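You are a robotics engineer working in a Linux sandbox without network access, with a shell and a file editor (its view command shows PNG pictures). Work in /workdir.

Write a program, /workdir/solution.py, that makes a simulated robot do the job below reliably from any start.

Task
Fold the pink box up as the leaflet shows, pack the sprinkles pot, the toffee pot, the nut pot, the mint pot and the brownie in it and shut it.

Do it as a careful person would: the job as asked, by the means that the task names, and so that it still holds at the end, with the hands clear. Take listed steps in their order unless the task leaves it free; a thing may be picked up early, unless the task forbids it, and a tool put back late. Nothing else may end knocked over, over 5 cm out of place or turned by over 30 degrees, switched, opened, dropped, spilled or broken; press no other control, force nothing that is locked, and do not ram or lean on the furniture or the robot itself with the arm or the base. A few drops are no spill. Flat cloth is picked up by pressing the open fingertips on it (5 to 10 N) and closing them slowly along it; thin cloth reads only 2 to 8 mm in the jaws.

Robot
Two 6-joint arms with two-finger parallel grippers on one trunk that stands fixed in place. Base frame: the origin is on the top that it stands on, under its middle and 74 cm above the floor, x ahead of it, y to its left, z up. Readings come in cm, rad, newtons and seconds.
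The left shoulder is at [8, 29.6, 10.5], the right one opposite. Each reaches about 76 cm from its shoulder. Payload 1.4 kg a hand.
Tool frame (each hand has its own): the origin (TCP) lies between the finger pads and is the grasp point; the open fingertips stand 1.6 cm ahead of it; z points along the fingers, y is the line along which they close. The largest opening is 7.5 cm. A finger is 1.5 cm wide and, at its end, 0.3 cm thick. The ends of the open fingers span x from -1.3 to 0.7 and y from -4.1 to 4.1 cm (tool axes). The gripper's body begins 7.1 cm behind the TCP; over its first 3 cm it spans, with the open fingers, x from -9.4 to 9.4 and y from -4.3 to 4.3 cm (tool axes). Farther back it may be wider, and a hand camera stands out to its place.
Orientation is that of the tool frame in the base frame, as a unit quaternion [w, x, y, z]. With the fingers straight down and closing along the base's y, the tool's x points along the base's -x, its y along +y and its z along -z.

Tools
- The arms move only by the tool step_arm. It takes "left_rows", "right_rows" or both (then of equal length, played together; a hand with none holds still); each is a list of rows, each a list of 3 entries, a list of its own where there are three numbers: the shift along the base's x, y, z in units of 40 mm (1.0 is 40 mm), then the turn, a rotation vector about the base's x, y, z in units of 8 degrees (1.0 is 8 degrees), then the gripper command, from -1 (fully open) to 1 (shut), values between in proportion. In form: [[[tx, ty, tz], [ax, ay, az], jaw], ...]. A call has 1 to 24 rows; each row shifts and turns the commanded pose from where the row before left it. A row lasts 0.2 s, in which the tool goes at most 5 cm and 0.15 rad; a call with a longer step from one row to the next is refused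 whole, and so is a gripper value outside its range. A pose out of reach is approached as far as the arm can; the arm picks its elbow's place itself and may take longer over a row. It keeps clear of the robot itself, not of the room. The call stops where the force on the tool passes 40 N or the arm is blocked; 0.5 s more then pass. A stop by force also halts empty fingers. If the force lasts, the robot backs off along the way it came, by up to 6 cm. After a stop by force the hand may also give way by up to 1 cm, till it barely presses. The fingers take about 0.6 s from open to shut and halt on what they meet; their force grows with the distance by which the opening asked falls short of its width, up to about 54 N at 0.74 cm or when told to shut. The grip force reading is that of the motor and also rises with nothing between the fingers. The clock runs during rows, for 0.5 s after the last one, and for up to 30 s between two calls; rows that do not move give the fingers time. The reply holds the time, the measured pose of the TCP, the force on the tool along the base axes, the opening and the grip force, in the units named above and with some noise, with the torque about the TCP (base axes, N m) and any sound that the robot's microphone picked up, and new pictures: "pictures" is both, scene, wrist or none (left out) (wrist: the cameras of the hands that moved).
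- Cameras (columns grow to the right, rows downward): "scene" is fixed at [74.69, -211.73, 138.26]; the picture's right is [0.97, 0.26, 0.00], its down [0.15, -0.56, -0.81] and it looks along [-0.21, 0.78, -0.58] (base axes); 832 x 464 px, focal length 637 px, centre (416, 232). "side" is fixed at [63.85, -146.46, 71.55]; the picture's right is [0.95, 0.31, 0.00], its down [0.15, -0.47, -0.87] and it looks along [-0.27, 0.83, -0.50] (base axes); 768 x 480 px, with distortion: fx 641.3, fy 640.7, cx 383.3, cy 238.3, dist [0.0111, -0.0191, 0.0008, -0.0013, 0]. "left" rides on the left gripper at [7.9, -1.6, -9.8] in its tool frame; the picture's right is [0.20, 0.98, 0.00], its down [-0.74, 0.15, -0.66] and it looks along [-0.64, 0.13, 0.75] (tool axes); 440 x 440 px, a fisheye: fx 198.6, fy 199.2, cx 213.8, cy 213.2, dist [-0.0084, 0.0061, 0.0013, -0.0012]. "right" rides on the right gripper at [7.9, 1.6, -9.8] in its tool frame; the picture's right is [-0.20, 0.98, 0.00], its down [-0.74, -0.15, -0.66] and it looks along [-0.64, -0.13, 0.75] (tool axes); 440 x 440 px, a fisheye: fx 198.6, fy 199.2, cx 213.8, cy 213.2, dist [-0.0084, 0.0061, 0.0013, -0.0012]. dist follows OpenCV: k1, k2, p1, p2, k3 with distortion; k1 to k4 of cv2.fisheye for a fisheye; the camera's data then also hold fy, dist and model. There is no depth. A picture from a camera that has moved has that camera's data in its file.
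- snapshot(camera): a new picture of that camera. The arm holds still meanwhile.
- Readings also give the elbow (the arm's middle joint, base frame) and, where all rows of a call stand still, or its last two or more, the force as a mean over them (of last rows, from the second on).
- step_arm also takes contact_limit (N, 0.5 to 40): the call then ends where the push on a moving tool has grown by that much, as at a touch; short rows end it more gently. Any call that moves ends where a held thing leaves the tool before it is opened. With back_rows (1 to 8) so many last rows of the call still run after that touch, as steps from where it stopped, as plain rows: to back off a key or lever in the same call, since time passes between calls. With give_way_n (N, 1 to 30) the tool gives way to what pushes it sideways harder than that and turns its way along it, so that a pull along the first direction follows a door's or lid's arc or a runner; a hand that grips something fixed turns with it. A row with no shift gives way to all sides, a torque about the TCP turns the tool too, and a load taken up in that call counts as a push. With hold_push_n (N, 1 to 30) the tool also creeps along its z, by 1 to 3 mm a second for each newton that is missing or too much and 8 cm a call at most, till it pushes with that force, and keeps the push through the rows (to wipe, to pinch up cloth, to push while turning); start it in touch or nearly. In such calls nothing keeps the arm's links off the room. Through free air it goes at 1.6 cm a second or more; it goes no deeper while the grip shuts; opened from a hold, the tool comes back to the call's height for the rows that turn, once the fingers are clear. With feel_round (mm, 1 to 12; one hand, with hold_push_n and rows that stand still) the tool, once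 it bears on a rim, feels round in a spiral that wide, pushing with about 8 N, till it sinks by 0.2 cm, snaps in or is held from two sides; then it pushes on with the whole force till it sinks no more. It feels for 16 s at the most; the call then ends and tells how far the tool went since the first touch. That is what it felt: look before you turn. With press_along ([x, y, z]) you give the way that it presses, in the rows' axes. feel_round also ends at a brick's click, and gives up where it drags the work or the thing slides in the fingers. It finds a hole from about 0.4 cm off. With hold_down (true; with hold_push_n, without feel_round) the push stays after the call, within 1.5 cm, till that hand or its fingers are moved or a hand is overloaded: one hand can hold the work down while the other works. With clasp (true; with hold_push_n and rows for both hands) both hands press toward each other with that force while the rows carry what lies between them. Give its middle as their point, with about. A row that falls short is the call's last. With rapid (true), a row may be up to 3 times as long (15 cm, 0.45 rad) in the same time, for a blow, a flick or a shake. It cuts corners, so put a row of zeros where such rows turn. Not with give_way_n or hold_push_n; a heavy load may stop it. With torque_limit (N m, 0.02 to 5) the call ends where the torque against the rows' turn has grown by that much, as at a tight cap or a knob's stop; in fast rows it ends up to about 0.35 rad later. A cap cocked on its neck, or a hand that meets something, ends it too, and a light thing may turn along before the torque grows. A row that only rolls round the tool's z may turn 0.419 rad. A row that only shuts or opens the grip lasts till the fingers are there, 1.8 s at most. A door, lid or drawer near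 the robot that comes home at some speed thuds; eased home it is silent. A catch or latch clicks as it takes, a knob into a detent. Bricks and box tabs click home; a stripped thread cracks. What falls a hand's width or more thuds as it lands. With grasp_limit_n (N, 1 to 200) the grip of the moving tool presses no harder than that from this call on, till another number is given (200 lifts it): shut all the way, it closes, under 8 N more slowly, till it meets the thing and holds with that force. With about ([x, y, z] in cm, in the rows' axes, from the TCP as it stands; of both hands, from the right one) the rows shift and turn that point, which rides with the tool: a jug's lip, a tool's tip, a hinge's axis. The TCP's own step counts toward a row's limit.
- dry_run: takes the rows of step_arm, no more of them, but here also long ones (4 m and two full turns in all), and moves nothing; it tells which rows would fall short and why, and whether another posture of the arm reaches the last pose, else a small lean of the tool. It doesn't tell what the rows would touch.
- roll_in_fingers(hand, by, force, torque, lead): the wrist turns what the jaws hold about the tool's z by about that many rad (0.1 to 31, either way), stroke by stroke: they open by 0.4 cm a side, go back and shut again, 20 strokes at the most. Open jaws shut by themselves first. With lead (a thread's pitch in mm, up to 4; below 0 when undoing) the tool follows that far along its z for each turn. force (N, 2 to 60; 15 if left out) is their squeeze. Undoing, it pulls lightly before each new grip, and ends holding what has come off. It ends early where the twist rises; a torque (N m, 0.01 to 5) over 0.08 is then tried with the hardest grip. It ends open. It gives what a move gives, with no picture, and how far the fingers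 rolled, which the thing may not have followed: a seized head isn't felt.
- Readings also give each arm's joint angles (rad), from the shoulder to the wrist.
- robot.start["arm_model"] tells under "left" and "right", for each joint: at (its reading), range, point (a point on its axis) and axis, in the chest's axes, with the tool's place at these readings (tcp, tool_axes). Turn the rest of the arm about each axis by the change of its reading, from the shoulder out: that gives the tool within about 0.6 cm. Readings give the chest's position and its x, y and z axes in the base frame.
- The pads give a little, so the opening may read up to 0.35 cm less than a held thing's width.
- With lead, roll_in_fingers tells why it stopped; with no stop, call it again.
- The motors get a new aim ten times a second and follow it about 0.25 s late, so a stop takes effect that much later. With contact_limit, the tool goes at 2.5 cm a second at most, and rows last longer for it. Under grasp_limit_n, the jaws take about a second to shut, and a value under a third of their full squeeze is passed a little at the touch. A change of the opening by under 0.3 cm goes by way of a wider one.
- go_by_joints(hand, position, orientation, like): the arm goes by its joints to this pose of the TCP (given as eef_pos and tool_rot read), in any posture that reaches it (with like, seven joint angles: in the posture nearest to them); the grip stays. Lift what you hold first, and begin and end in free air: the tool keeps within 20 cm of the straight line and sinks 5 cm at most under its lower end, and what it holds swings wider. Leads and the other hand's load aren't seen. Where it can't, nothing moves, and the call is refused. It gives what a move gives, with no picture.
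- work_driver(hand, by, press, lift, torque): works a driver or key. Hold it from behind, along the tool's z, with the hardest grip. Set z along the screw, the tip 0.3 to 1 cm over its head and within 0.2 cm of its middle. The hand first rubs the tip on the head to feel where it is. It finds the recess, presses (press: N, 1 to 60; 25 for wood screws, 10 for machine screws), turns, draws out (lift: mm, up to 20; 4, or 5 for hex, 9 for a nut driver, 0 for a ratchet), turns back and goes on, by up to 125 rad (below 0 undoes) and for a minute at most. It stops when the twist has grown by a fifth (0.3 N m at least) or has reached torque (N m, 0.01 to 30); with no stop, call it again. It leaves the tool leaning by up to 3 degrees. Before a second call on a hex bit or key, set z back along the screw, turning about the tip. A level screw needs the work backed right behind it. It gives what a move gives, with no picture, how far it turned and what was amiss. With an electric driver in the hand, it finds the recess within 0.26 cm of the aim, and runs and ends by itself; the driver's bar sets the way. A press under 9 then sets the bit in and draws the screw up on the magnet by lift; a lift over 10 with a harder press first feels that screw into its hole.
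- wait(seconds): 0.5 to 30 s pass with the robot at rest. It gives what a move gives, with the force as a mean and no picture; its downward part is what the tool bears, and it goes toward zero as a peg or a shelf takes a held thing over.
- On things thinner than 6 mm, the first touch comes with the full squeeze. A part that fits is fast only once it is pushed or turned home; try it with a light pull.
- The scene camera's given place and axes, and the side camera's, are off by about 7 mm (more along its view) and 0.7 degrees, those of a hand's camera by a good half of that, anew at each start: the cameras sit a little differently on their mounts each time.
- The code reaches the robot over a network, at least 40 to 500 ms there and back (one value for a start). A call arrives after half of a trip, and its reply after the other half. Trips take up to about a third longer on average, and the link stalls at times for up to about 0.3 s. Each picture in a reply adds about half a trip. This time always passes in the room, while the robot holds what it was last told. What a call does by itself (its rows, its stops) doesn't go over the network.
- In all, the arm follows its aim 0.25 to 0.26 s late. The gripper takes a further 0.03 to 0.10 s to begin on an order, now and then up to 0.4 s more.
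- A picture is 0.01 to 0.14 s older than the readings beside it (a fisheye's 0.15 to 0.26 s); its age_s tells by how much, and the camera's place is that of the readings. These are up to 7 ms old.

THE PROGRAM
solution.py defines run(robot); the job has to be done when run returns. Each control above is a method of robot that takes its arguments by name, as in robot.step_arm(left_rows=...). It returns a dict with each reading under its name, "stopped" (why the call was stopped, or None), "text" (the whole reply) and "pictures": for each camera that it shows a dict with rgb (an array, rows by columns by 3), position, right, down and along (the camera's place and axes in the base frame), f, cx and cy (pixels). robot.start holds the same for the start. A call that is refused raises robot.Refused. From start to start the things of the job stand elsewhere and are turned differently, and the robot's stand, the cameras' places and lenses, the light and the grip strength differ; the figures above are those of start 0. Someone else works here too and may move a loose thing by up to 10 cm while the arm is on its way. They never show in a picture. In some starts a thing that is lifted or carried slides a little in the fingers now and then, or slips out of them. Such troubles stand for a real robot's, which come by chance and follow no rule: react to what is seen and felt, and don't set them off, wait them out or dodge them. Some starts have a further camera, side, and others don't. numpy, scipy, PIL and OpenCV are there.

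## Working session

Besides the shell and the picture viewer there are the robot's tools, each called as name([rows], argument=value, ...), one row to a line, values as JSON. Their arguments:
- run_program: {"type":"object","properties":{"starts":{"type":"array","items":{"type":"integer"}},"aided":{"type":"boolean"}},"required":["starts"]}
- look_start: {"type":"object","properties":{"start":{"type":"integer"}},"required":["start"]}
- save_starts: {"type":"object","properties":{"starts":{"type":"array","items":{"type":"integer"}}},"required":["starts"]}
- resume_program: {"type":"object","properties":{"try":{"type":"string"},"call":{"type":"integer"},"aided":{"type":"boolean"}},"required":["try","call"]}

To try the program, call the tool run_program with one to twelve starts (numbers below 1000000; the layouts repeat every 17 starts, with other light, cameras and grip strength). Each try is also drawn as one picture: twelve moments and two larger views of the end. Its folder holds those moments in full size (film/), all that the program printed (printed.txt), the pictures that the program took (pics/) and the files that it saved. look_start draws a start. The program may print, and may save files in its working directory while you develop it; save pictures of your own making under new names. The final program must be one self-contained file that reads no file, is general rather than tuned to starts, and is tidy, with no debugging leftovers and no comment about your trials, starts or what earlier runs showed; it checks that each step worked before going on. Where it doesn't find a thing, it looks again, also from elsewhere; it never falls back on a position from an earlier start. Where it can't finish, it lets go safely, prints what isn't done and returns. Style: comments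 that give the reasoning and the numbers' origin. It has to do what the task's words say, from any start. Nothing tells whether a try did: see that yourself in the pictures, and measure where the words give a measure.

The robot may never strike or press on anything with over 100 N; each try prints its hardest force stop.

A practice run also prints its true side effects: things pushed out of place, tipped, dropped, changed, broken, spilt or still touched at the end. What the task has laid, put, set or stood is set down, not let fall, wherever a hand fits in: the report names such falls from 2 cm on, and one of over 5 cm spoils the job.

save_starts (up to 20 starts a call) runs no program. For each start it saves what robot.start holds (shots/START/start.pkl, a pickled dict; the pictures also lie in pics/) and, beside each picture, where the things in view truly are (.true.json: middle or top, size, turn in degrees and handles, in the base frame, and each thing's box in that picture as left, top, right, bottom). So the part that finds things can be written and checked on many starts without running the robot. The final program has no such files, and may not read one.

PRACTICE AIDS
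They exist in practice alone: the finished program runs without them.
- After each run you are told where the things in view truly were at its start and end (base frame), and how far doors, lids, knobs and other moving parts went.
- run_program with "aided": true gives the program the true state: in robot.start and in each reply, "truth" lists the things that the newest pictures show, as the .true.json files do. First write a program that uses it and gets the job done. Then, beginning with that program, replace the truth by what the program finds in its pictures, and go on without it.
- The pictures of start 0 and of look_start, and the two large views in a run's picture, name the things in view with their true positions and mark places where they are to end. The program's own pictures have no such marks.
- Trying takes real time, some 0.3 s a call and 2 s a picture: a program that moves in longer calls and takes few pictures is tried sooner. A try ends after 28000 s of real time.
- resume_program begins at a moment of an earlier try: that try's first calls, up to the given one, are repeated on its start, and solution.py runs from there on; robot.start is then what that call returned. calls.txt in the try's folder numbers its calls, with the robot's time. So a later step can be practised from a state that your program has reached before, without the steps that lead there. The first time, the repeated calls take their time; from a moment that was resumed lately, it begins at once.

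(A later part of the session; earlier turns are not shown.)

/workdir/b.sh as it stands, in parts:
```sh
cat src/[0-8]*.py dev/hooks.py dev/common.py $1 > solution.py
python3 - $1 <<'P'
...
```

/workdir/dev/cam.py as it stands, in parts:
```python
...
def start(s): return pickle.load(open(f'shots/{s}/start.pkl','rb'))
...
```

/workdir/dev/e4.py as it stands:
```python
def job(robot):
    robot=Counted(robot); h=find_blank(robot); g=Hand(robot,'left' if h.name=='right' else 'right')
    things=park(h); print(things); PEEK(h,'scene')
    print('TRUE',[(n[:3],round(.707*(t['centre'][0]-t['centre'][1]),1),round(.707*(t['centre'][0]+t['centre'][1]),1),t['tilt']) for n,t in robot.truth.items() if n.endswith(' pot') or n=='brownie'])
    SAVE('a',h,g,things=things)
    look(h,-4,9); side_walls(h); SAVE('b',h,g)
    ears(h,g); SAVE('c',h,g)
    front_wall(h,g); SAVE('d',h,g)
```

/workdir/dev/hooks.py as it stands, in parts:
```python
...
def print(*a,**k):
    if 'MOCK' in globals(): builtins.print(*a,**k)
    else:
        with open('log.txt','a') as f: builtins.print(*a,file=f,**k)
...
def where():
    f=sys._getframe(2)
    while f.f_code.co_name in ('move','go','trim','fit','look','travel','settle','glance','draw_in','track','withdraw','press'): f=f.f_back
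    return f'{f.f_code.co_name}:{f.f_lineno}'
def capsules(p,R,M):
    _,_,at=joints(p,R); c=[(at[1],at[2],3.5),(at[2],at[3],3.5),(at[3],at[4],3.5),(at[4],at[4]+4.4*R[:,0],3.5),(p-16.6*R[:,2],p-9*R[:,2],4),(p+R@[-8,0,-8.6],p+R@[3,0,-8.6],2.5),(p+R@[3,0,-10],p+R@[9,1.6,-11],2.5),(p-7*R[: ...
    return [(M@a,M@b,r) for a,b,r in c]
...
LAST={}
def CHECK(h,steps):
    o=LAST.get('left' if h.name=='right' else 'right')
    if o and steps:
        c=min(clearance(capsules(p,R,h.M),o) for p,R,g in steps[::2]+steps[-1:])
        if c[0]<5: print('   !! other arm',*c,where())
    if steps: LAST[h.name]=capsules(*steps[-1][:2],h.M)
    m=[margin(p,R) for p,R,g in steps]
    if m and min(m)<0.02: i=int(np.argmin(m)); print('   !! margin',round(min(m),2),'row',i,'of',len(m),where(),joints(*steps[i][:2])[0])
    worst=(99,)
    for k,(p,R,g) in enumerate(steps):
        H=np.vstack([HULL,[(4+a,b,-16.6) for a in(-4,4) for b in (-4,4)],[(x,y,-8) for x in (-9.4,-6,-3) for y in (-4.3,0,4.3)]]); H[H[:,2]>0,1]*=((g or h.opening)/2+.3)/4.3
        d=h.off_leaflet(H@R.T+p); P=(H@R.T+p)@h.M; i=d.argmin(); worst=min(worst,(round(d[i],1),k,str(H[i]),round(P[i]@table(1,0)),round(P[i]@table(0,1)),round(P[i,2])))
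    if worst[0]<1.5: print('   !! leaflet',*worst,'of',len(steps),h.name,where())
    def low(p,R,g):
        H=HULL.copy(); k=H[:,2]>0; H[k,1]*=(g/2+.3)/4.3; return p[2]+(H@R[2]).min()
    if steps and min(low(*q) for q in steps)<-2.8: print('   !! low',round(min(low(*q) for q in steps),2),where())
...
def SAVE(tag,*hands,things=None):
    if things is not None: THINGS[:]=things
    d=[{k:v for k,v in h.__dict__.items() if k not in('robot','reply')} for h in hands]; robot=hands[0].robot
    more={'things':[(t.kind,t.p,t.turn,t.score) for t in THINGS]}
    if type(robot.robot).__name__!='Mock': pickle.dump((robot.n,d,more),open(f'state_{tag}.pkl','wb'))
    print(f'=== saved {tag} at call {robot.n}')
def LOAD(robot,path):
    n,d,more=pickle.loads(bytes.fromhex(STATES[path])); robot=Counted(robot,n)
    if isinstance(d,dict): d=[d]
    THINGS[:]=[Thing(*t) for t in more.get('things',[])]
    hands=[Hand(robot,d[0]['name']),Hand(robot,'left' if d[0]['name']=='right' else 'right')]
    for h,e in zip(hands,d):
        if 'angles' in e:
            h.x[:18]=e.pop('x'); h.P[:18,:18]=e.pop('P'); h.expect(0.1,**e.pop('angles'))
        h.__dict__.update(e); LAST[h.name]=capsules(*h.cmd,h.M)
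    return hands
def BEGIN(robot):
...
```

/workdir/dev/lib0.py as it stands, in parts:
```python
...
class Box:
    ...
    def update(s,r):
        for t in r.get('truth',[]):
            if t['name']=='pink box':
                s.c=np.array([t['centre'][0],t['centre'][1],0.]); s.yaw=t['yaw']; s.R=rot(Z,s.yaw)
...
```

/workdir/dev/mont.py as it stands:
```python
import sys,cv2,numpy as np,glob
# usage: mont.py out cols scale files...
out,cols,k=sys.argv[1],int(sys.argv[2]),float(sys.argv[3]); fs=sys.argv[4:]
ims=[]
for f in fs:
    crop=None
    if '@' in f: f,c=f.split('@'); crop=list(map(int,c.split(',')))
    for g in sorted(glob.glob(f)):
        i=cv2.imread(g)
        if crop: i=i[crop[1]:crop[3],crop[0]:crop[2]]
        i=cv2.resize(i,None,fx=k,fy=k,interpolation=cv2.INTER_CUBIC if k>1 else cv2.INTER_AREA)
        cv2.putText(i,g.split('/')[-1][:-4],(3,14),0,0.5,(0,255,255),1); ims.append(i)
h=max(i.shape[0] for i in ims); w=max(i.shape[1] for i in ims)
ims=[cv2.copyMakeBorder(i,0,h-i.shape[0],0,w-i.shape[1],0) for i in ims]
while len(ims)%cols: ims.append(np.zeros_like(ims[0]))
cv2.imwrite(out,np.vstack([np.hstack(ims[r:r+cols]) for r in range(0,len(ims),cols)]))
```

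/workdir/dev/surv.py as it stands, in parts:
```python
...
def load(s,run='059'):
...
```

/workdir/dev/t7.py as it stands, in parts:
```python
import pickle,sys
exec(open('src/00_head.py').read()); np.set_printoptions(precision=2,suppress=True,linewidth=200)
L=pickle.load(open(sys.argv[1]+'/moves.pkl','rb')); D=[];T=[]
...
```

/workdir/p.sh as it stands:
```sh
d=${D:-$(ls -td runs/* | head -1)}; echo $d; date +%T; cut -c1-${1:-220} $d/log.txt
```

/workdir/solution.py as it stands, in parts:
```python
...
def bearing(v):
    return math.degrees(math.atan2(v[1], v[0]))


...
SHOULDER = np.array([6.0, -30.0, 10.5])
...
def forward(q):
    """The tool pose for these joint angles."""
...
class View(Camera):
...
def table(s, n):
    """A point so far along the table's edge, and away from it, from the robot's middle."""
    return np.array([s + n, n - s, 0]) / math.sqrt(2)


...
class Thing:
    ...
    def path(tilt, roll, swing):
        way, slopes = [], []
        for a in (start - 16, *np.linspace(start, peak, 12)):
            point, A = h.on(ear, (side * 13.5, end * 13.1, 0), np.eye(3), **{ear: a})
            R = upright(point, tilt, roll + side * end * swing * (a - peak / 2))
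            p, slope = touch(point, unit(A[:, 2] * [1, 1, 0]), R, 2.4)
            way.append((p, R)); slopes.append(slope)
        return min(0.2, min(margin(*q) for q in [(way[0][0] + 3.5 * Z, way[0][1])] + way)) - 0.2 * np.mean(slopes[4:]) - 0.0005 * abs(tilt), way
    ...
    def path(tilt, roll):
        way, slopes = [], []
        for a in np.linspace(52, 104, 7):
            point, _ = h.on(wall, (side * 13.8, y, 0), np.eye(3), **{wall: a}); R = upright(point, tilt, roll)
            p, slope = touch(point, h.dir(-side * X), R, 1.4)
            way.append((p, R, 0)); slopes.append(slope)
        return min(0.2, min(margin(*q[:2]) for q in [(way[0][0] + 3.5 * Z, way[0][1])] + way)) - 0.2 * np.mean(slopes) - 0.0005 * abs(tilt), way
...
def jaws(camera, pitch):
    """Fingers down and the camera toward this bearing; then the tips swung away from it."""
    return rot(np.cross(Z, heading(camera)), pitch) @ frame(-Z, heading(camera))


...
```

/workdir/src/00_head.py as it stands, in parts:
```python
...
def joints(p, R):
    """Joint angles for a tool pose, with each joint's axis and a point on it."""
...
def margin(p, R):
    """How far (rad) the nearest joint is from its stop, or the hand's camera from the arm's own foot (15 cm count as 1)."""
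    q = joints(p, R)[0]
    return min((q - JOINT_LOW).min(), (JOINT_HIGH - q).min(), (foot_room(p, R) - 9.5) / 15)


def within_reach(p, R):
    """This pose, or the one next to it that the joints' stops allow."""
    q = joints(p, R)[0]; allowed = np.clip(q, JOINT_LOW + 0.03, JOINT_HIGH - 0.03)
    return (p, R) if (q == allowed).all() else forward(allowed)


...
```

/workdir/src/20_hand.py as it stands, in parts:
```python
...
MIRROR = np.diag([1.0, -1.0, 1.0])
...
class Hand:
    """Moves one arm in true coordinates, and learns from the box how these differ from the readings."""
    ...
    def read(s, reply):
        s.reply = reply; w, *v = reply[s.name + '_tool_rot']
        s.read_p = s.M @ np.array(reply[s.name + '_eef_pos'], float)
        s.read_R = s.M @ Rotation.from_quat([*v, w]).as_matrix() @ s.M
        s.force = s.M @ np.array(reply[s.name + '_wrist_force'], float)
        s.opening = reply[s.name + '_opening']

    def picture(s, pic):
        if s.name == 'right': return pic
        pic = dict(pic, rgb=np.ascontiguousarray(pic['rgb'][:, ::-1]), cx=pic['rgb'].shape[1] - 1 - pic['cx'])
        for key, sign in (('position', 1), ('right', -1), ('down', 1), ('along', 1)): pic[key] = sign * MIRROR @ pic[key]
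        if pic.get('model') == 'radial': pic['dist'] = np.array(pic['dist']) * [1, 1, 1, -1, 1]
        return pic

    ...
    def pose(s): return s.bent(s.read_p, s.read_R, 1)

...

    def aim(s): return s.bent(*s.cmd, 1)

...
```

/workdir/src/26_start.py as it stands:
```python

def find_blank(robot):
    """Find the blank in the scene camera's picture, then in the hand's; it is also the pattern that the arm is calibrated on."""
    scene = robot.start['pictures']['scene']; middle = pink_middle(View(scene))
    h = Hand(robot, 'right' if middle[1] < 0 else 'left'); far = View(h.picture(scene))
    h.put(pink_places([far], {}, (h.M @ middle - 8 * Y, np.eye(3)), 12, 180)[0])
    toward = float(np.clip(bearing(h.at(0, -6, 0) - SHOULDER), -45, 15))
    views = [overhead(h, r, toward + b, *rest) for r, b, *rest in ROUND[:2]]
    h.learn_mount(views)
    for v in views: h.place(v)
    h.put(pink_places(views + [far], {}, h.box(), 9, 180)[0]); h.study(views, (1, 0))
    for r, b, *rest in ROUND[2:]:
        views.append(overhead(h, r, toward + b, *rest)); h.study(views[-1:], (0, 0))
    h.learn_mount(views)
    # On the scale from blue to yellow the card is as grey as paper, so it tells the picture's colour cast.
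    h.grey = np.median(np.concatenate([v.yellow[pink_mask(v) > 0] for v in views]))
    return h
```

run_program(starts=[3], aided=true)

```text
start 3: the program ran to its end; ended at 441 s after 210 calls; force stops 1, the hardest at 47 N; side effects: kit box lid is still touched; picture: runs/061_start3/film.png
truly, at the start (base frame, cm): pink box middle [28.0, -39.6, 0.2], turned 65.0 degrees; sprinkles pot middle [63.9, -45.2, 1.4], turned -133.0 degrees; pink box inside top [27.8, -39.6, 0.3], turned 65.0 degrees; toffee pot middle [25.9, -4.9, 1.4], turned -165.0 degrees; nut pot middle [50.9, -29.2, 1.4], turned 129.0 degrees; mint pot middle [53.1, -51.7, 1.4], turned 152.0 degrees; brownie middle [54.9, -60.0, 1.2], turned -46.0 degrees; pink box left side middle [23.2, -49.8, 0.2], turned to 0.0 degrees (shut 90.0, open 0.0); pink box left back ear middle [12.6, -44.8, 0.2], turned to 0.0 degrees (shut 90.0, open 0.0); black shaft seal middle [28.3, 15.6, 0.7], turned -43.0 degrees; pink box left front ear middle [33.8, -54.8, 0.2], turned to -0.0 degrees (shut 90.0, open 0.0); pink box back wall middle [17.4, -34.6, 0.2], turned to -0.0 degrees (shut 90.0, open 0.0); pink box left lid wing middle [2.6, -39.0, 0.2], turned to 0.0 degrees (shut 90.0, open 0.0); pink box front wall middle [38.6, -44.6, 0.2], turned to -0.0 degrees (shut 90.0, open 0.0); pink box lid middle [7.2, -29.9, 0.2], turned to 0.0 degrees (shut 90.0, open 0.0); pink box wall top middle [41.2, -45.9, 0.2], turned to -0.0 degrees (shut 90.0, open 0.0)
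truly, at the end (base frame, cm): pink box middle [36.2, -39.7, 0.2], turned 45.0 degrees; sprinkles pot middle [63.9, -45.2, 1.4], turned -133.0 degrees; pink box inside top [36.1, -39.6, 0.3], turned 45.0 degrees; toffee pot middle [20.0, 6.9, 1.4], turned -148.0 degrees; nut pot middle [57.2, -36.4, 1.4], turned 115.0 degrees; mint pot middle [57.4, -57.4, 1.4], turned 160.0 degrees; brownie middle [62.2, -56.7, 2.4], turned 5.0 degrees; pink box right back ear middle [34.5, -24.8, 2.6], turned to -0.9 degrees (shut 90.0, open 0.0); pink box lid middle [19.9, -23.6, 0.2], turned to 0.0 degrees (shut 90.0, open 0.0); pink box lid flap middle [12.2, -16.1, 0.2], turned to 0.3 degrees (shut 90.0, open 0.0); pink box right lid wing middle [26.8, -16.1, 0.2], turned to 0.6 degrees (shut 90.0, open 0.0); pink box right side middle [42.8, -33.0, 2.6], turned to 74.2 degrees (shut 90.0, open 0.0); pink box left lid wing middle [12.5, -30.6, 0.2], turned to 0.2 degrees (shut 90.0, open 0.0); pink box back wall middle [27.9, -31.5, 0.2], turned to -0.1 degrees (shut 90.0, open 0.0); pink box left back ear middle [24.9, -38.4, 3.6], turned to 87.1 degrees (shut 90.0, open 0.0); box leaflet middle [49.4, -3.9, 13.3], turned -40.0 degrees
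truly, parts that move: pink box left side turns from 90 (shut) to 0 (open) degrees: 0 at the start, -0.1 to 138 on the way, 66.9 at the end; pink box left back ear turns from 90 (shut) to 0 (open) degrees: 0 at the start, -6.6 to 168 on the way, 87.1 at the end; pink box left front ear turns from 90 (shut) to 0 (open) degrees: -0 at the start, -7.3 to 47.6 on the way, 1.9 at the end; pink box back wall turns from 90 (shut) to 0 (open) degrees: -0 at the start, -0.5 to 0.1 on the way, -0.1 at the end; pink box left lid wing turns from 90 (shut) to 0 (open) degrees: 0 at the start, 0 to 0.2 on the way, 0.2 at the end; pink box front wall turns from 90 (shut) to 0 (open) degrees: -0 at the start, -0 to 0.5 on the way, 0.1 at the end; pink box lid turns from 90 (shut) to 0 (open) degrees: 0 at the start, 0 to 0.1 on the way, 0 at the end; pink box wall top turns from 90 (shut) to 0 (open) degrees: -0 at the start, -0 to 0.4 on the way, 0.2 at the end
ABORT Stopped('stopped in row 5 (left hand): the force on the tool passed its limit at 47 N (the readings are from after the stop) (forearm on the other arm); the commanded pose is now the measured one')
```

```bash
cd /workdir && sh p.sh 200 | grep -n -E "fit|saved|!!|ABORT" | tail -32; sh p.sh 220 | tail -8
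```

```text
5:#4    fit r 166/201+174/195 165/222+93/113 box[ 28.6 -39.2] 65.5  | T: BOX[28.0,-39.6,0.2] 65 tilt0
7:#6    fit r 125/151+119/133 box[ 28.6 -39.1] 65.5  | T: BOX[28.0,-39.6,0.2] 65 tilt0
9:#8    fit r 143/152+174/198 box[ 29.1 -39.2] 65.5  | T: BOX[28.0,-39.6,0.2] 65 tilt0
11:#10    fit r 179/206+254/267 box[ 29.1 -39.3] 65.5  | T: BOX[28.0,-39.6,0.2] 65 tilt0
13:#12    fit r 140/155+141/166 box[ 29.  -39.3] 65.5  | T: BOX[28.0,-39.6,0.2] 65 tilt0
15:#14    fit r 137/174+168/192 box[ 29.1 -39.2] 65.6  | T: BOX[28.0,-39.6,0.2] 65 tilt0
17:#16    fit r 121/125+181/201 box[ 29.1 -39.2] 65.6  | T: BOX[28.0,-39.6,0.2] 65 tilt0
88:=== saved a at call 77
91:#82    fit r 170/205+236/255 220/245+265/282 box[ 29.1 -39.2] 65.6  | T: BOX[28.0,-39.6,0.2] 65 tilt0
103:#94    fit r 152/165+113/114 box[ 27.9 -38.2] 64.0 earFL=15~1.2 | T: BOX[26.8,-38.6,0.2] 63 tilt0 earFL=13
115:#106    fit r 146/164+117/120 box[ 27.4 -37.8] 62.5 earFL=22~1.7 | T: BOX[26.4,-38.2,0.2] 61 tilt0 earFL=21
128:#121    fit r 159/184+245/268 227/277+220/238 box[ 28.5 -39.5] 65.7 sideL=26~0.8 earFL=22~1.3 | T: BOX[27.3,-40.0,0.2] 65 tilt0 earFL=21 sideL=26
140:#134    fit r 187/193+89/94 box[ 26.9 -39.2] 66.9 earFR=15~1.8 | T: BOX[25.8,-39.6,0.2] 66 tilt0 earFL=21 earFR=14 sideL=25
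153:#149    fit r 223/269+225/252 197/225+191/209 box[ 26.5 -39.3] 66.3 sideR=28~0.9 earFR=15~1.2 | T: BOX[25.4,-39.8,0.2] 66 tilt0 earFL=21 earFR=14 sideL=25 sideR=25
164:#163    fit r 166/192+185/246 210/258+236/267 box[ 26.4 -40. ] 65.5 sideL=78~0.5 earFL=1~0.7 earBL=-3~1.1 | T: BOX[25.3,-40.6,0.2] 65 tilt0 earFL=2 earFR=14 sideL=75 sideR=24
174:#176    fit r 126/158+267/312 123/135+212/282 box[ 26.8 -39.5] 66.3 sideR=78~0.4 earFR=1~0.6 earBR=-2~0.8 | T: BOX[25.8,-40.0,0.2] 65 tilt0 earFL=2 earFR=2 sideL=74 sideR=75
175:=== saved b at call 176
184:#187    fit r 125/147+197/286 144/164+205/271 box[ 37.2 -38.7] 46.2 sideL=77~0.6 sideR=77~0.5 | T: BOX[36.2,-39.5,0.2] 45 tilt0 earFL=2 earFR=2 sideL=75 sideR=74
191:#196    fit l 195/212+168/199 176/204+234/247 172/201+207/220 box[36. 39.] 134.6  | T: BOX[36.2,-39.5,0.2] 45 tilt0 earFL=2 sideL=75
196:   !! other arm 3.7 5 5 fold_ear:1005
202:#207    fit r 149/160+206/257 128/146+202/273 box[ 37.3 -39. ] 46.0 earBL=94~0.7 sideL=68~0.7 | T: BOX[36.3,-39.7,0.2] 45 tilt0 earBL=87 earFR=2 sideL=67 sideR=74
204:   !! other arm 4.4 2 5 fold_ear:1005
206:ABORT Stopped('stopped in row 5 (left hand): the force on the tool passed its limit at 47 N (the readings are from after the stop) (forearm on the other arm); the commanded pose is now the measured on
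#203r fold_ear:1006   t=417 box[-5.56 10.47  9.9 ] err[ 0.44 -0.25 -0.15] r[-0.5 -1.2  0.8] F[-0. -0. -1.] o=0.0/0.00 g=41.0  
#204r fold_ear:1007   t=420 box[ 0.1  -2.27 10.92] err[ 0.09 -0.26 -0.08] r[-0.6  0.1  0.7] F[-2.  3. -2.] o=7.46/7.50 g=0.1  
#206r fold_ear:1007   t=426 box[-0.01 -2.19 10.86] err[-0.02 -0.17 -0.14] r[-0.4  0.4  0.9] F[-1.  3. -2.] o=7.46/7.50 g=0.0  
#207    fit r 149/160+206/257 128/146+202/273 box[ 37.3 -39. ] 46.0 earBL=94~0.7 sideL=68~0.7 | T: BOX[36.3,-39.7,0.2] 45 tilt0 earBL=87 earFR=2 sideL=67 sideR=74
#209r fold_ear:1004   t=439 box[12.57 12.73  6.74] err[-0.5   0.33 -0.29] r[ 1.3  1.4 -0.5] F[ 0. -0.  0.] o=0.0/0.00 g=32.6  
   !! other arm 4.4 2 5 fold_ear:1005
#210r fold_ear:1005   t=441 box[12.92 12.38  4.23] err[0. 0. 0.] r[0. 0. 0.] F[-2.  1.  0.] o=0.0/0.00 g=32.9 stopped in row 5 (left hand): the force on the tool passed its limit at 47 N (the readings are from after the 
ABORT Stopped('stopped in row 5 (left hand): the force on the tool passed its limit at 47 N (the readings are from after the stop) (forearm on the other arm); the commanded pose is now the measured one') ['job:1415', 'ea
```

View /workdir/runs/061_start3/film.png

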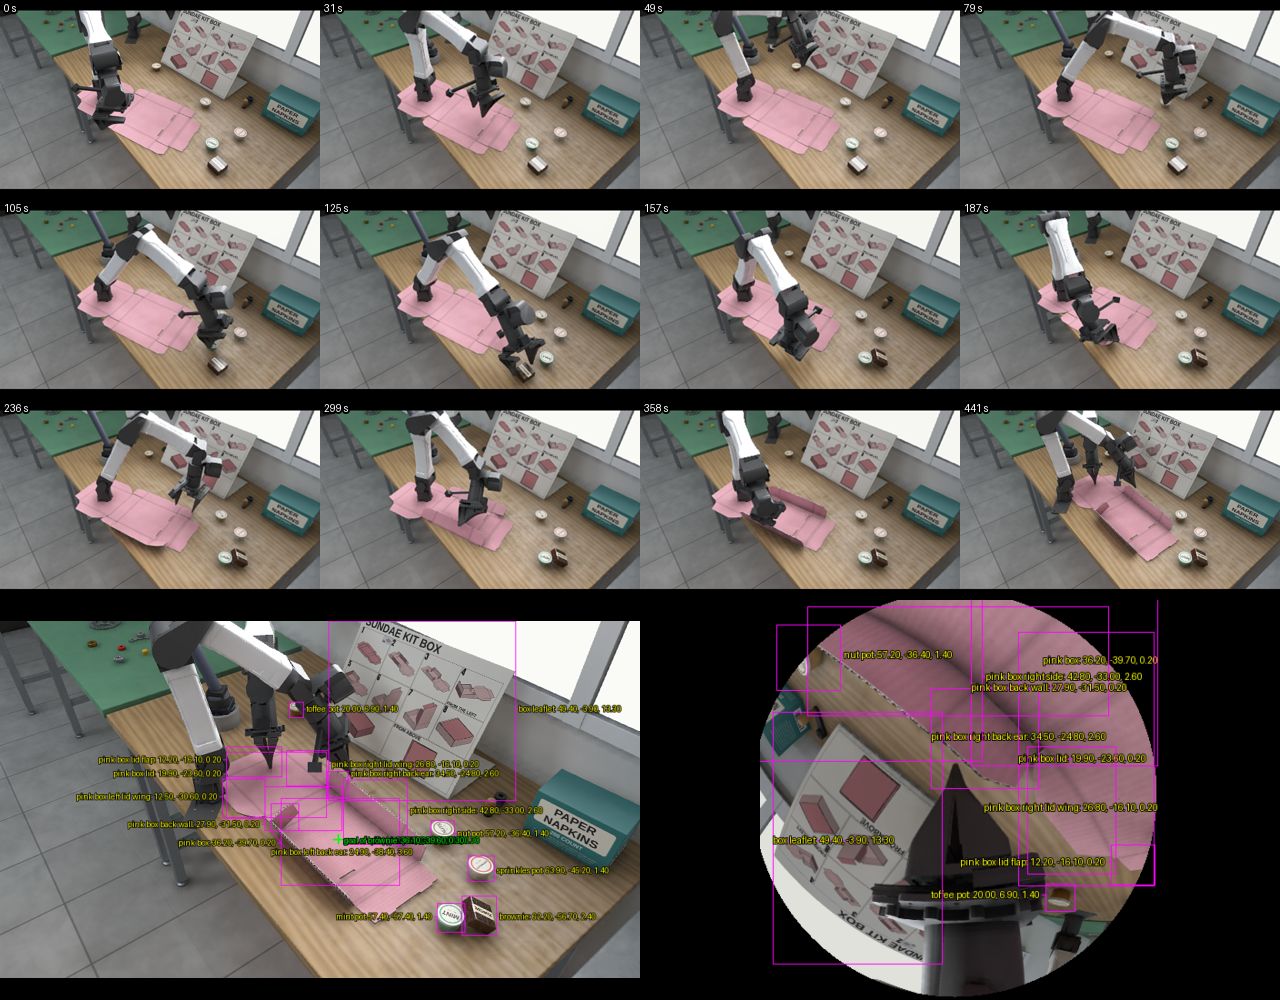

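```bash
cd /workdir && sh p.sh 170 | sed -n '18,87p' | cut -c1-170 | grep -v "overhead" | tail -42; ls runs/061_start3/pics | head -50 | tr '\n' ' '
```

```text
#43r move_thing:1197 t=87 box[ 19.17 -15.81   2.45] err[-0.07  0.06  0.14] r[-0.1  0.1 -0.3] F[ 0. -2.  4.] o=4.5/0.00 g=8.0  
#44r move_thing:1202 t=89 box[ 15.27 -25.27   6.66] err[ 0.01 -0.19  0.24] r[-0.7 -0.1 -0.1] F[-1.  2.  0.] o=4.5/0.00 g=8.4  
#45r move_thing:1202 t=90 box[ 15.25 -25.24   6.64] err[-0.01 -0.16  0.22] r[-0.6 -0.1 -0.1] F[-0.  3. -0.] o=4.5/0.00 g=8.2  
#46r move_thing:1202 t=91 box[ 15.27 -25.04   6.44] err[ 0.   -0.12  0.24] r[-0.8 -0.  -0.2] F[-1.  3. -1.] o=4.5/0.00 g=7.7  
#47r move_thing:1203 t=92 box[ 15.31 -25.08   2.67] err[ 0.04 -0.15  0.25] r[-0.6 -0.  -0.1] F[-0.  0.  1.] o=4.5/0.00 g=8.5  
#48r move_thing:1204 t=94 box[ 15.26 -25.07   2.66] err[-0.   -0.14  0.23] r[-0.6 -0.  -0.2] F[0. 0. 0.] o=5.62/5.60 g=0.1  
#49r move_thing:1204 t=95 box[ 15.17 -24.85   5.71] err[-0.09  0.07 -0.49] r[ 0.6  0.5 -0.1] F[-0. -0. -1.] o=5.62/5.60 g=0.0  
   room 0.94 0.94
#50r move_thing:1192 t=98 box[ -0.44 -26.51   5.05] err[-0.15  0.46 -0.43] r[ 1.1  0.1 -0.4] F[ 0. -4.  0.] o=7.49/7.50 g=0.0  
   refind pot(73.8,2.1,-12|0.97) [pot(73.6,2.3,-12|0.95)]
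   room 0.94 0.94
#52r move_thing:1196 t=100 box[ -0.2  -26.51   4.13] err[-0.11  0.29 -0.35] r[ 0.6  0.2 -0.4] F[-1. -4.  1.] o=6.8/6.80 g=0.0  
#53r move_thing:1196 t=102 box[ -0.12 -26.86   4.48] err[-0.14  0.23 -0.36] r[ 0.6  0.2 -0.7] F[ 0. -4.  0.] o=6.8/6.80 g=0.1  
#54r move_thing:1196 t=103 box[ -0.08 -26.72   2.95] err[-0.1   0.36  0.1 ] r[ 0.3  0.  -0.6] F[0. 0. 2.] o=6.8/6.80 g=0.1  
#55r move_thing:1197 t=105 box[ -0.03 -26.98   2.9 ] err[-0.05  0.11  0.04] r[ 0.1  0.1 -0.6] F[1. 3. 1.] o=4.46/0.00 g=14.5  
#56r move_thing:1202 t=108 box[  3.08 -33.42   6.72] err[-0.02 -0.22  0.43] r[-1.2 -0.2 -0.1] F[-0.  1.  1.] o=4.46/0.00 g=14.8  
#57r move_thing:1202 t=108 box[  3.08 -33.33   6.6 ] err[-0.02 -0.14  0.32] r[-0.8 -0.1 -0.1] F[0. 1. 0.] o=4.46/0.00 g=15.0  
#58r move_thing:1202 t=110 box[  3.09 -33.18   6.28] err[-0.03 -0.12  0.31] r[-0.9 -0.2 -0.3] F[0. 0. 1.] o=4.46/0.00 g=14.7  
#59r move_thing:1203 t=111 box[  3.13 -33.15   2.71] err[ 0.01 -0.08  0.44] r[-0.8 -0.1 -0.2] F[-1.  7.  2.] o=4.46/0.00 g=13.6  
#60r move_thing:1204 t=112 box[  3.18 -33.19   2.61] err[ 0.06 -0.11  0.32] r[-0.7 -0.1 -0.2] F[-0.  0.  0.] o=5.56/5.60 g=0.1  
#61r move_thing:1204 t=114 box[  3.08 -33.29   6.04] err[-0.04 -0.23  0.08] r[-0.8 -0.2 -0.3] F[-0.  3.  0.] o=5.56/5.60 g=0.0  
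   room 0.87 0.83
#62r move_thing:1192 t=117 box[ -6.43 -31.05   4.61] err[ 0.21  0.6  -0.61] r[1.5 0.1 0.7] F[ 0.  2. -1.] o=7.46/7.50 g=0.1  
   refind brownie(80.6,-2.2,139|0.95) [brownie(79.4,-7.3,132|0.95), pot(80.1,1.2,-12|0.93)]
   room 0.87 0.83
#64r move_thing:1192 t=120 box[-10.8  -28.4    4.74] err[ 0.13  0.36 -0.47] r[1.2 0.2 1. ] F[-1. -3.  1.] o=7.46/7.50 g=0.1  
   refind brownie(79.4,-7.3,132|0.95) [brownie(79.4,-7.5,132|0.95), pot(80.1,1.0,-12|0.90)]
   room 0.87 0.83
#66r move_thing:1196 t=122 box[-10.97 -28.39   4.26] err[0.15 0.27 0.04] r[0.7 0.1 0.3] F[ 1. -1.  1.] o=7.46/7.50 g=0.0  
#67r move_thing:1196 t=123 box[-11.26 -28.76   4.33] err[0.02 0.18 0.16] r[0.3 0.2 0.4] F[0. 1. 1.] o=7.46/7.50 g=0.1  
#68r move_thing:1196 t=124 box[-11.06 -28.74   4.06] err[0.09 0.1  0.  ] r[0.2 0.4 0.7] F[0. 3. 1.] o=7.46/7.50 g=0.0  
#69r move_thing:1196 t=125 box[-11.1  -28.55   2.08] err[0.04 0.29 0.12] r[0.5 0.2 0.6] F[-0. -1.  2.] o=7.46/7.50 g=0.0  
#70r move_thing:1197 t=128 box[-11.16 -28.7    1.98] err[-0.02  0.15  0.01] r[0.4 0.2 0.5] F[-0.  2.  1.] o=4.97/0.00 g=6.7  
#71r move_thing:1202 t=133 box[ -3.74 -34.58   6.44] err[-0.21 -0.03  0.11] r[ 0.   0.4 -0.8] F[ 2.  7. -2.] o=4.99/0.00 g=6.9  
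#72r move_thing:1202 t=134 box[ -3.71 -34.52   6.42] err[-0.18  0.03  0.09] r[ 0.1  0.4 -0.7] F[ 2.  6. -2.] o=4.99/0.00 g=6.4  
#73r move_thing:1202 t=135 box[ -3.57 -34.57   6.26] err[-0.23 -0.    0.02] r[ 0.1  0.5 -0.8] F[-0. -1.  0.] o=4.99/0.00 g=6.7  
#74r move_thing:1203 t=136 box[ -2.76 -35.34   3.63] err[ 0.58 -0.77  1.51] r[-3.  -2.   0.9] F[1. 6. 7.] o=4.99/0.00 g=6.7  
#75r move_thing:1204 t=138 box[ -3.23 -34.66   2.39] err[ 0.11 -0.08  0.26] r[-0.4 -0.6 -0.2] F[2. 7. 0.] o=6.02/6.00 g=0.2  
#76r move_thing:1204 t=139 box[ -3.28 -34.44   5.72] err[ 0.06  0.13 -0.52] r[ 1.  -0.3 -0.2] F[-0. -3. -0.] o=6.02/6.00 g=0.1  
[pot(9.0,20.0,6|0.96), pot(78.5,7.5,-9|0.95), pot(66.5,16.0,340|0.95), brownie(82.0,2.0,-156|0.95), pot(76.5,13.9,-12|0.90)]
#77    peek BOX[28.0,-39.6,0.2] 65 tilt0
TRUE [('spr', 77.1, 13.2, 0), ('tof', 9.3, 19.0, 0), ('nut', 66.2, 14.7, 0), ('min', 81.2, 0.0, 0), ('bro', 84.1, 3.9, 34)]
000_left.json 000_left.png 000_right.json 000_right.png 000_scene.json 000_scene.png 000_side.json 000_side.png 002_right.json 002_right.png 005_right.json 005_right.png 008_right.json 008_right.png 010_right.json 010_right.png 013_right.json 013_right.png 015_right.json 015_right.png 018_right.json 018_right.png 021_right.json 021_right.png 023_right.json 023_right.png 026_right.json 026_right.png 028_right.json 028_right.png 031_right.json 031_right.png 033_right.json 033_right.png 036_right.json 036_right.png 050_right.json 050_right.png 065_right.json 065_right.png 079_right.json 079_right.png 082_right.json 082_right.png 096_scene.json 096_scene.png 098_right.json 098_right.png 102_right.json 102_right.png 
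```

```bash
cd /workdir && ls runs/061_start3/film runs/061_start3/pics | tail -22 | tr '\n' ' '; python3 dev/mont.py m.png 2 2 'runs/061_start3/film/*441*scene*@100,0,520,300' 'runs/061_start3/film/*441*side*@100,0,520,300' 2>&1 | tail -1; ls runs/061_start3/film
```

```text
196_right.json 196_right.png 207_right.json 207_right.png 210_right.json 210_right.png 219_right.json 219_right.png 223_right.json 223_right.png 228_left.json 228_left.png 230_left.json 230_left.png 232_left.json 232_left.png 239_side.json 239_side.png 242_right.json 242_right.png 245_right.json 245_right.png ValueError: max() iterable argument is empty
00_0s.png
01_31s.png
02_49s.png
03_79s.png
04_105s.png
05_125s.png
06_157s.png
07_187s.png
08_236s.png
09_299s.png
10_358s.png
11_441s.png
```

```bash
cd /workdir && python3 -c "
from PIL import Image
a=Image.open('runs/061_start3/film/11_441s.png'); print(a.size)"; python3 dev/mont.py m.png 2 2 'runs/061_start3/film/11_441s.png@80,0,440,280' 'runs/061_start3/pics/239_side.png@100,0,460,280' 2>&1 | tail -1; python3 -c "
import pickle,pprint
s=pickle.load(open('shots/3/start.pkl','rb')); pprint.pprint(s['arm_model']['right'],width=200)"
```

```text
(640, 400)
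{'at': [-1.03009, 0.02251, 0.0, 1.78216, 1.34513, 1.57778, -1.01805],
 'axis': [[0.0, 0.0, 1.0], [0.8574, 0.5147, 0.0], [0.0, 0.0, 0.0], [0.8574, 0.5147, 0.0], [0.8574, 0.5147, 0.0], [-0.5147, 0.8574, 0.0081], [-0.0102, 0.0033, -0.9999]],
 'point': [[6.0, -30.0, -4.09], [7.03, -31.71, 0.0], [7.03, -31.71, 0.0], [7.34, -32.22, 26.4], [20.32, -53.85, 26.56], [22.32, -57.19, 19.12], [20.25, -53.79, 15.63]],
 'range': [[-2.58309, 3.01942], [-1.53589, 2.05949], [0.0, 0.0], [0.03491, 3.05433], [-1.53589, 1.53589], [0.03491, 3.10669], [-2.05949, 2.05949]],
 'slides': [False, False, False, False, False, False, False],
 'tcp': [15.72, -53.69, 2.57],
 'tool_axes': [[-0.9999, 0.0121, 0.0103], [0.0121, 0.9999, 0.0032], [-0.0102, 0.0033, -0.9999]]}
```

View /workdir/m.png

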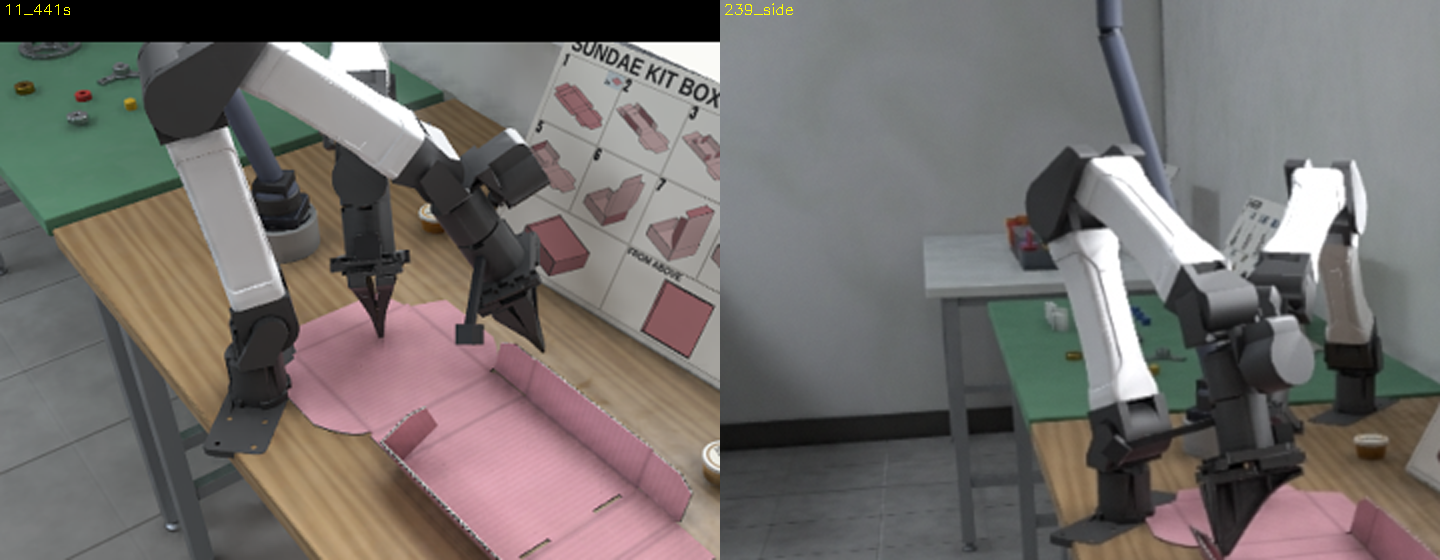

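```bash
cd /workdir && python3 - <<'E'
import re
s=open('src/00_head.py').read()
s=s.replace('''def within_reach(p, R):''','''def spheres(p, R):
    """Balls (middle, radius) that cover the arm: upper arm, forearm, wrist link, wrist motor, hand, rail, camera, fingers."""
    _, axes, at = joints(p, R); wrist = at[4]
    rods = ((at[1], at[2], 3.8), (at[2], at[3], 3.8), (at[3], wrist - 4 * axes[4], 3.5), (wrist, wrist - 6 * axes[4], 3.5), (wrist, wrist + 8 * R[:, 2], 4),
            (p + R @ [-8, 0, -8.6], p + R @ [2, 0, -8.6], 3), (p + R @ [0, 0, -12], p + R @ [9, 1.6, -11], 2.5), (p + R @ [-2, 0, -7], p, 2.5))
    return np.array([(*(a + (b - a) * t), r) for a, b, r in rods for t in np.linspace(0, 1, 2 + int(np.linalg.norm(b - a) / 3))])


def within_reach(p, R):''')
open('src/00_head.py','w').write(s)
s=open('src/20_hand.py').read()
s=s.replace('''    def aim(s):''','''    def off_other(s, p, R):
        """How far this arm, at this pose, is from the other arm as it stands."""
        a, b = spheres(p, R), spheres(*s.other.pose())
        return (np.linalg.norm(a[:, None, :3] - b[:, :3] @ MIRROR, axis=2) - a[:, 3:] - b[:, 3]).min()

    def aim(s):''')
open('src/20_hand.py','w').write(s)
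s=open('src/26_start.py').read()
s=s.replace("far = View(h.picture(scene))","far = View(h.picture(scene))\n    h.other = Hand(robot, 'left' if h.name == 'right' else 'right'); h.other.other = h")
open('src/26_start.py','w').write(s)
s=open('dev/hooks.py').read()
a=s.index('def capsules'); b=s.index("    m=[margin(p,R) for p,R,g in steps]")
s=s[:a]+'''def CHECK(h,steps):
    if steps:
        c=min((h.off_other(p,R),k) for k,(p,R,g) in enumerate(steps))
        if c[0]<3: print('   !! other arm',round(c[0],1),'row',c[1],'of',len(steps),h.name,where())
'''+s[b:]
s=s.replace("if k not in('robot','reply')","if k not in('robot','reply','other')")
s=s.replace("h.__dict__.update(e); LAST[h.name]=capsules(*h.cmd,h.M)","h.__dict__.update(e)\n    hands[0].other,hands[1].other=hands[1],hands[0]")
open('dev/hooks.py','w').write(s)
s=open('dev/e4.py').read()
s=s.replace("g=Hand(robot,'left' if h.name=='right' else 'right')","g=h.other")
open('dev/e4.py','w').write(s)
E
sh b.sh dev/e4.py; cat > /tmp/t.py <<'E'
import sys,pickle; sys.path.insert(0,'/workdir')
import solution as S, numpy as np
L=pickle.load(open('runs/061_start3/moves.pkl','rb'))
for l in L[-14:]: print(l[1],l[5])
R=L[-1]; 
left=[l for l in L if l[1][1]>0 or True]
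E
python3 /tmp/t.py; grep -n "l hold_down" runs/061_start3/log.txt | tail -1; python3 dev/mock.py 3 | tail -12
```

```text
[ 30.47 -25.34  18.78] None
[12.24 -5.69 18.83] None
[16.46 10.86 14.63] None
[18.01 16.47 10.97] None
[16.29 19.2   5.47] None
[16.17 19.73  2.97] None
[16.16 19.7   2.64] None
[ 17.32 -40.23   6.94] None
[ 26.66 -41.4    3.76] None
[ 25.13 -36.13   9.75] None
[ 38.01 -40.78  10.92] None
[ 37.55 -40.51  10.6 ] None
[ 36.59 -22.07   6.5 ] None
[ 37.05 -22.08   3.96] stopped in row 5 (left hand): the force on the tool passed its limit at 47 N (the readings are from after the stop) (forearm on the other arm); the commanded pose is now the measured one
192:#199l hold_down:969   t=402 box[-1.83 28.38  1.8 ] err[ 0.74 -1.54  1.84] r[-4.2 -1.9  0.2] F[-2.  3. 19.] o=0.0/0.00 g=38.5  
   !! other arm -0.0 row 0 of 1 right move_thing:1218
   !! other arm 0.4 row 0 of 2 right move_thing:1218
   room 0.93 0.94
   !! other arm 1.2 row 0 of 35 right move_thing:1206
   room 0.93 0.94
   !! low -2.86 pinch_ear:862
   !! low -2.84 pinch_ear:862
   !! other arm -0.3 row 8 of 18 right fold_ear:1019
   !! other arm 1.3 row 5 of 9 right fold_ear:1020
   !! margin 0.02 row 12 of 13 carry:960 [-0.82  0.76  1.16  1.52  1.3   0.22]
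   !! other arm 2.8 row 0 of 1 right roll_front:1116
mock done
```

```bash
cd /workdir && cat dev/mock.py; cat > /tmp/t.py <<'E'
import sys,pickle,math; sys.path.insert(0,'/workdir')
import solution as S, numpy as np
from solution import *
from builtins import print
def off(a,b): 
    a,b=spheres(*a),spheres(*b); d=(np.linalg.norm(a[:, None, :3] - b[:, :3] @ MIRROR, axis=2) - a[:, 3:] - b[:, 3]); i,j=np.unravel_index(d.argmin(),d.shape); return round(d.min(),1)
for q in ([-.18,-.37,1.94,1.07,1.57,0],[0.18,-.37,1.94,1.07,1.57,0],[0.18,-.7,1.9,1.07,1.57,0],[0.18,-.7,1.6,1.07,1.57,0],[0.18,-.9,1.9,0.7,1.57,0],[0.18,-1.1,2.2,0.5,1.57,0],[0,-1.1,2.2,0.5,1.57,0],[0.18,-1.3,2.6,0.3,1.57,0]):
    L=forward(q); P=spheres(*L)[:,:3]@MIRROR; row=[]
    for sn in ((9, 20), (2.5, 20), (-4, 20), (-0.8, 25.7), (15.5, 19), (-7.3, 25.7)):
        p=table(*sn); row.append(min(off((p+Z*z,jaws(bearing(SHOULDER-p),pi)),L) for z in (2,7) for pi in (15,35)))
    print(q,(L[0]@MIRROR).round(0),'n max',round((P@table(0,1)).max()),'x min',round(P[:,0].min()),row)
E
python3 /tmp/t.py
```

```text
import sys,copy; sys.path.insert(0,'dev'); sys.path.insert(0,'.')
import numpy as np, cam
from scipy.spatial.transform import Rotation as Rot
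import io,contextlib,solution
class Mock:
    mock=1
    class Refused(Exception): pass
    def __init__(s,n,box=None):
        s.start=cam.start(n); s.start['truth']=list(cam.truth(n).values()); s.r=dict(s.start); s.r['text']=''; s.r['stopped']=None
        if box:
            for t in s.start['truth']:
                if t['name']=='pink box': t['centre']=[box[0],box[1],0.2]; t['yaw']=box[2]
    def step_arm(s,**kw):
        s.r=dict(s.r)
        for h in ('left','right'):
            for t,a,j in kw.get(h+'_rows') or []:
                assert np.linalg.norm(t)*4<=5 and np.linalg.norm(a)*8<=8.59,(t,a)
                s.r[h+'_eef_pos']=list(np.array(s.r[h+'_eef_pos'])+4*np.array(t))
                q=s.r[h+'_tool_rot']; q=(Rot.from_rotvec(np.radians(a)*8)*Rot.from_quat([q[1],q[2],q[3],q[0]])).as_quat()
                s.r[h+'_tool_rot']=[q[3],q[0],q[1],q[2]]; s.r[h+'_opening']=max(0.25,round((1-j)*3.75,2)); s.r[h+'_grip_force']=10
                if j==1 and kw.get('grasp_limit_n') in (8,12): s.r[h+'_opening']=4.7
        return s.r
    def snapshot(s,**kw): return s.r
    def wait(s,**kw): return s.r
def study(s,views,moved=None,**unsure):
    s.expect(**{n:g[0] for n,g in unsure.items()}); return [dict(hit=np.ones(300,bool),plain=np.ones(300,bool),score=300) for v in views]
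solution.Hand.study=study; solution.Hand.learn_mount=lambda s,v:None
solution.MOCK=1
THINGS=[solution.Thing('pot' if n.endswith('pot') else n,np.array(t['centre']),t['yaw'],1) for n,t in cam.truth(int(sys.argv[1])).items() if n.endswith(' pot') or n=='brownie']
LEAF={0:(34.5,22.8,-47),4:(26.3,21.4,-39),5:(28.2,24.9,-47),6:(40.1,24.2,-47),9:(42.2,17.2,-37),12:(38,23.5,-45),16:(33.8,21.4,-49),3:(38,23.5,-41)}
def fl(h,views):
    a,b,y=LEAF.get(int(sys.argv[1])%17,(36,22,-45)); h.leaflet=solution.table(a,b),solution.rot(solution.Z,y),21.3
solution.find_leaflet=fl; solution.bare=lambda h,v,p,t:p@solution.table(0,1)<17 or p@solution.table(1,0)<20
solution.spot=lambda h,views,c,half,most,**k:[t for t in THINGS if np.abs(t.p[:2]-np.array(c)[:2]).max()<half]
solution.pink_places=lambda views,a,box,cm,deg:[(np.array([*T['centre'][:2],0]),solution.rot(solution.Z,T['yaw']))] if not a else [box]
T=cam.truth(int(sys.argv[1]))['pink box']
L0=solution.LOAD
def LOAD(robot,path):
    hands=L0(robot,path); r=robot.r
    for h in hands:
        r[h.name+'_eef_pos']=list(h.M@h.cmd[0]); q=Rot.from_matrix(h.M@h.cmd[1]@h.M).as_quat(); r[h.name+'_tool_rot']=[q[3],*q[:3]]
    for h in hands: h.read(r)
    return hands
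solution.LOAD=LOAD
f=io.StringIO()
try:
    with contextlib.redirect_stdout(f): solution.run(Mock(int(sys.argv[1]),list(map(float,sys.argv[2:])) or None))
finally:
    for l in f.getvalue().split('\n'):
        if '!!' in l or 'ABORT' in l or l.startswith(('plan','   room')): print(l)
print('mock done')
[-0.18, -0.37, 1.94, 1.07, 1.57, 0] [30. 34. 18.] n max 48 x min -1 [np.float64(12.2), np.float64(6.8), np.float64(2.3), np.float64(0.8), np.float64(19.0), np.float64(-1.2)]
[0.18, -0.37, 1.94, 1.07, 1.57, 0] [30. 26. 18.] n max 41 x min -1 [np.float64(7.1), np.float64(2.7), np.float64(0.7), np.float64(-3.6), np.float64(11.0), np.float64(-2.0)]
[0.18, -0.7, 1.9, 1.07, 1.57, 0] [27. 26. 26.] n max 38 x min -9 [np.float64(7.8), np.float64(4.3), np.float64(-1.4), np.float64(-0.9), np.float64(12.7), np.float64(-4.4)]
[0.18, -0.7, 1.6, 1.07, 1.57, 0] [27. 26. 37.] n max 37 x min -9 [np.float64(11.9), np.float64(6.6), np.float64(1.6), np.float64(4.0), np.float64(16.0), np.float64(-0.9)]
[0.18, -0.9, 1.9, 0.7, 1.57, 0] [28. 26. 38.] n max 38 x min -12 [np.float64(9.9), np.float64(3.9), np.float64(0.9), np.float64(0.2), np.float64(16.1), np.float64(-2.0)]
[0.18, -1.1, 2.2, 0.5, 1.57, 0] [27. 26. 34.] n max 38 x min -15 [np.float64(9.1), np.float64(2.8), np.float64(-0.5), np.float64(-2.0), np.float64(14.3), np.float64(-3.7)]
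[0, -1.1, 2.2, 0.5, 1.57, 0] [27. 30. 34.] n max 41 x min -16 [np.float64(10.5), np.float64(4.5), np.float64(1.1), np.float64(-1.1), np.float64(17.7), np.float64(-3.4)]
[0.18, -1.3, 2.6, 0.3, 1.57, 0] [28. 26. 25.] n max 38 x min -17 [np.float64(7.6), np.float64(3.0), np.float64(-0.1), np.float64(-3.2), np.float64(12.5), np.float64(-3.5)]
```

```bash
cd /workdir && python3 dev/mont.py m.png 3 0.75 'shots/0/pics/000_scene.png' 'shots/3/pics/000_scene.png' 'shots/4/pics/000_scene.png' 'shots/1/pics/000_scene.png' 'shots/8/pics/000_scene.png' 'shots/12/pics/000_scene.png'
```

```text
(no output)
```

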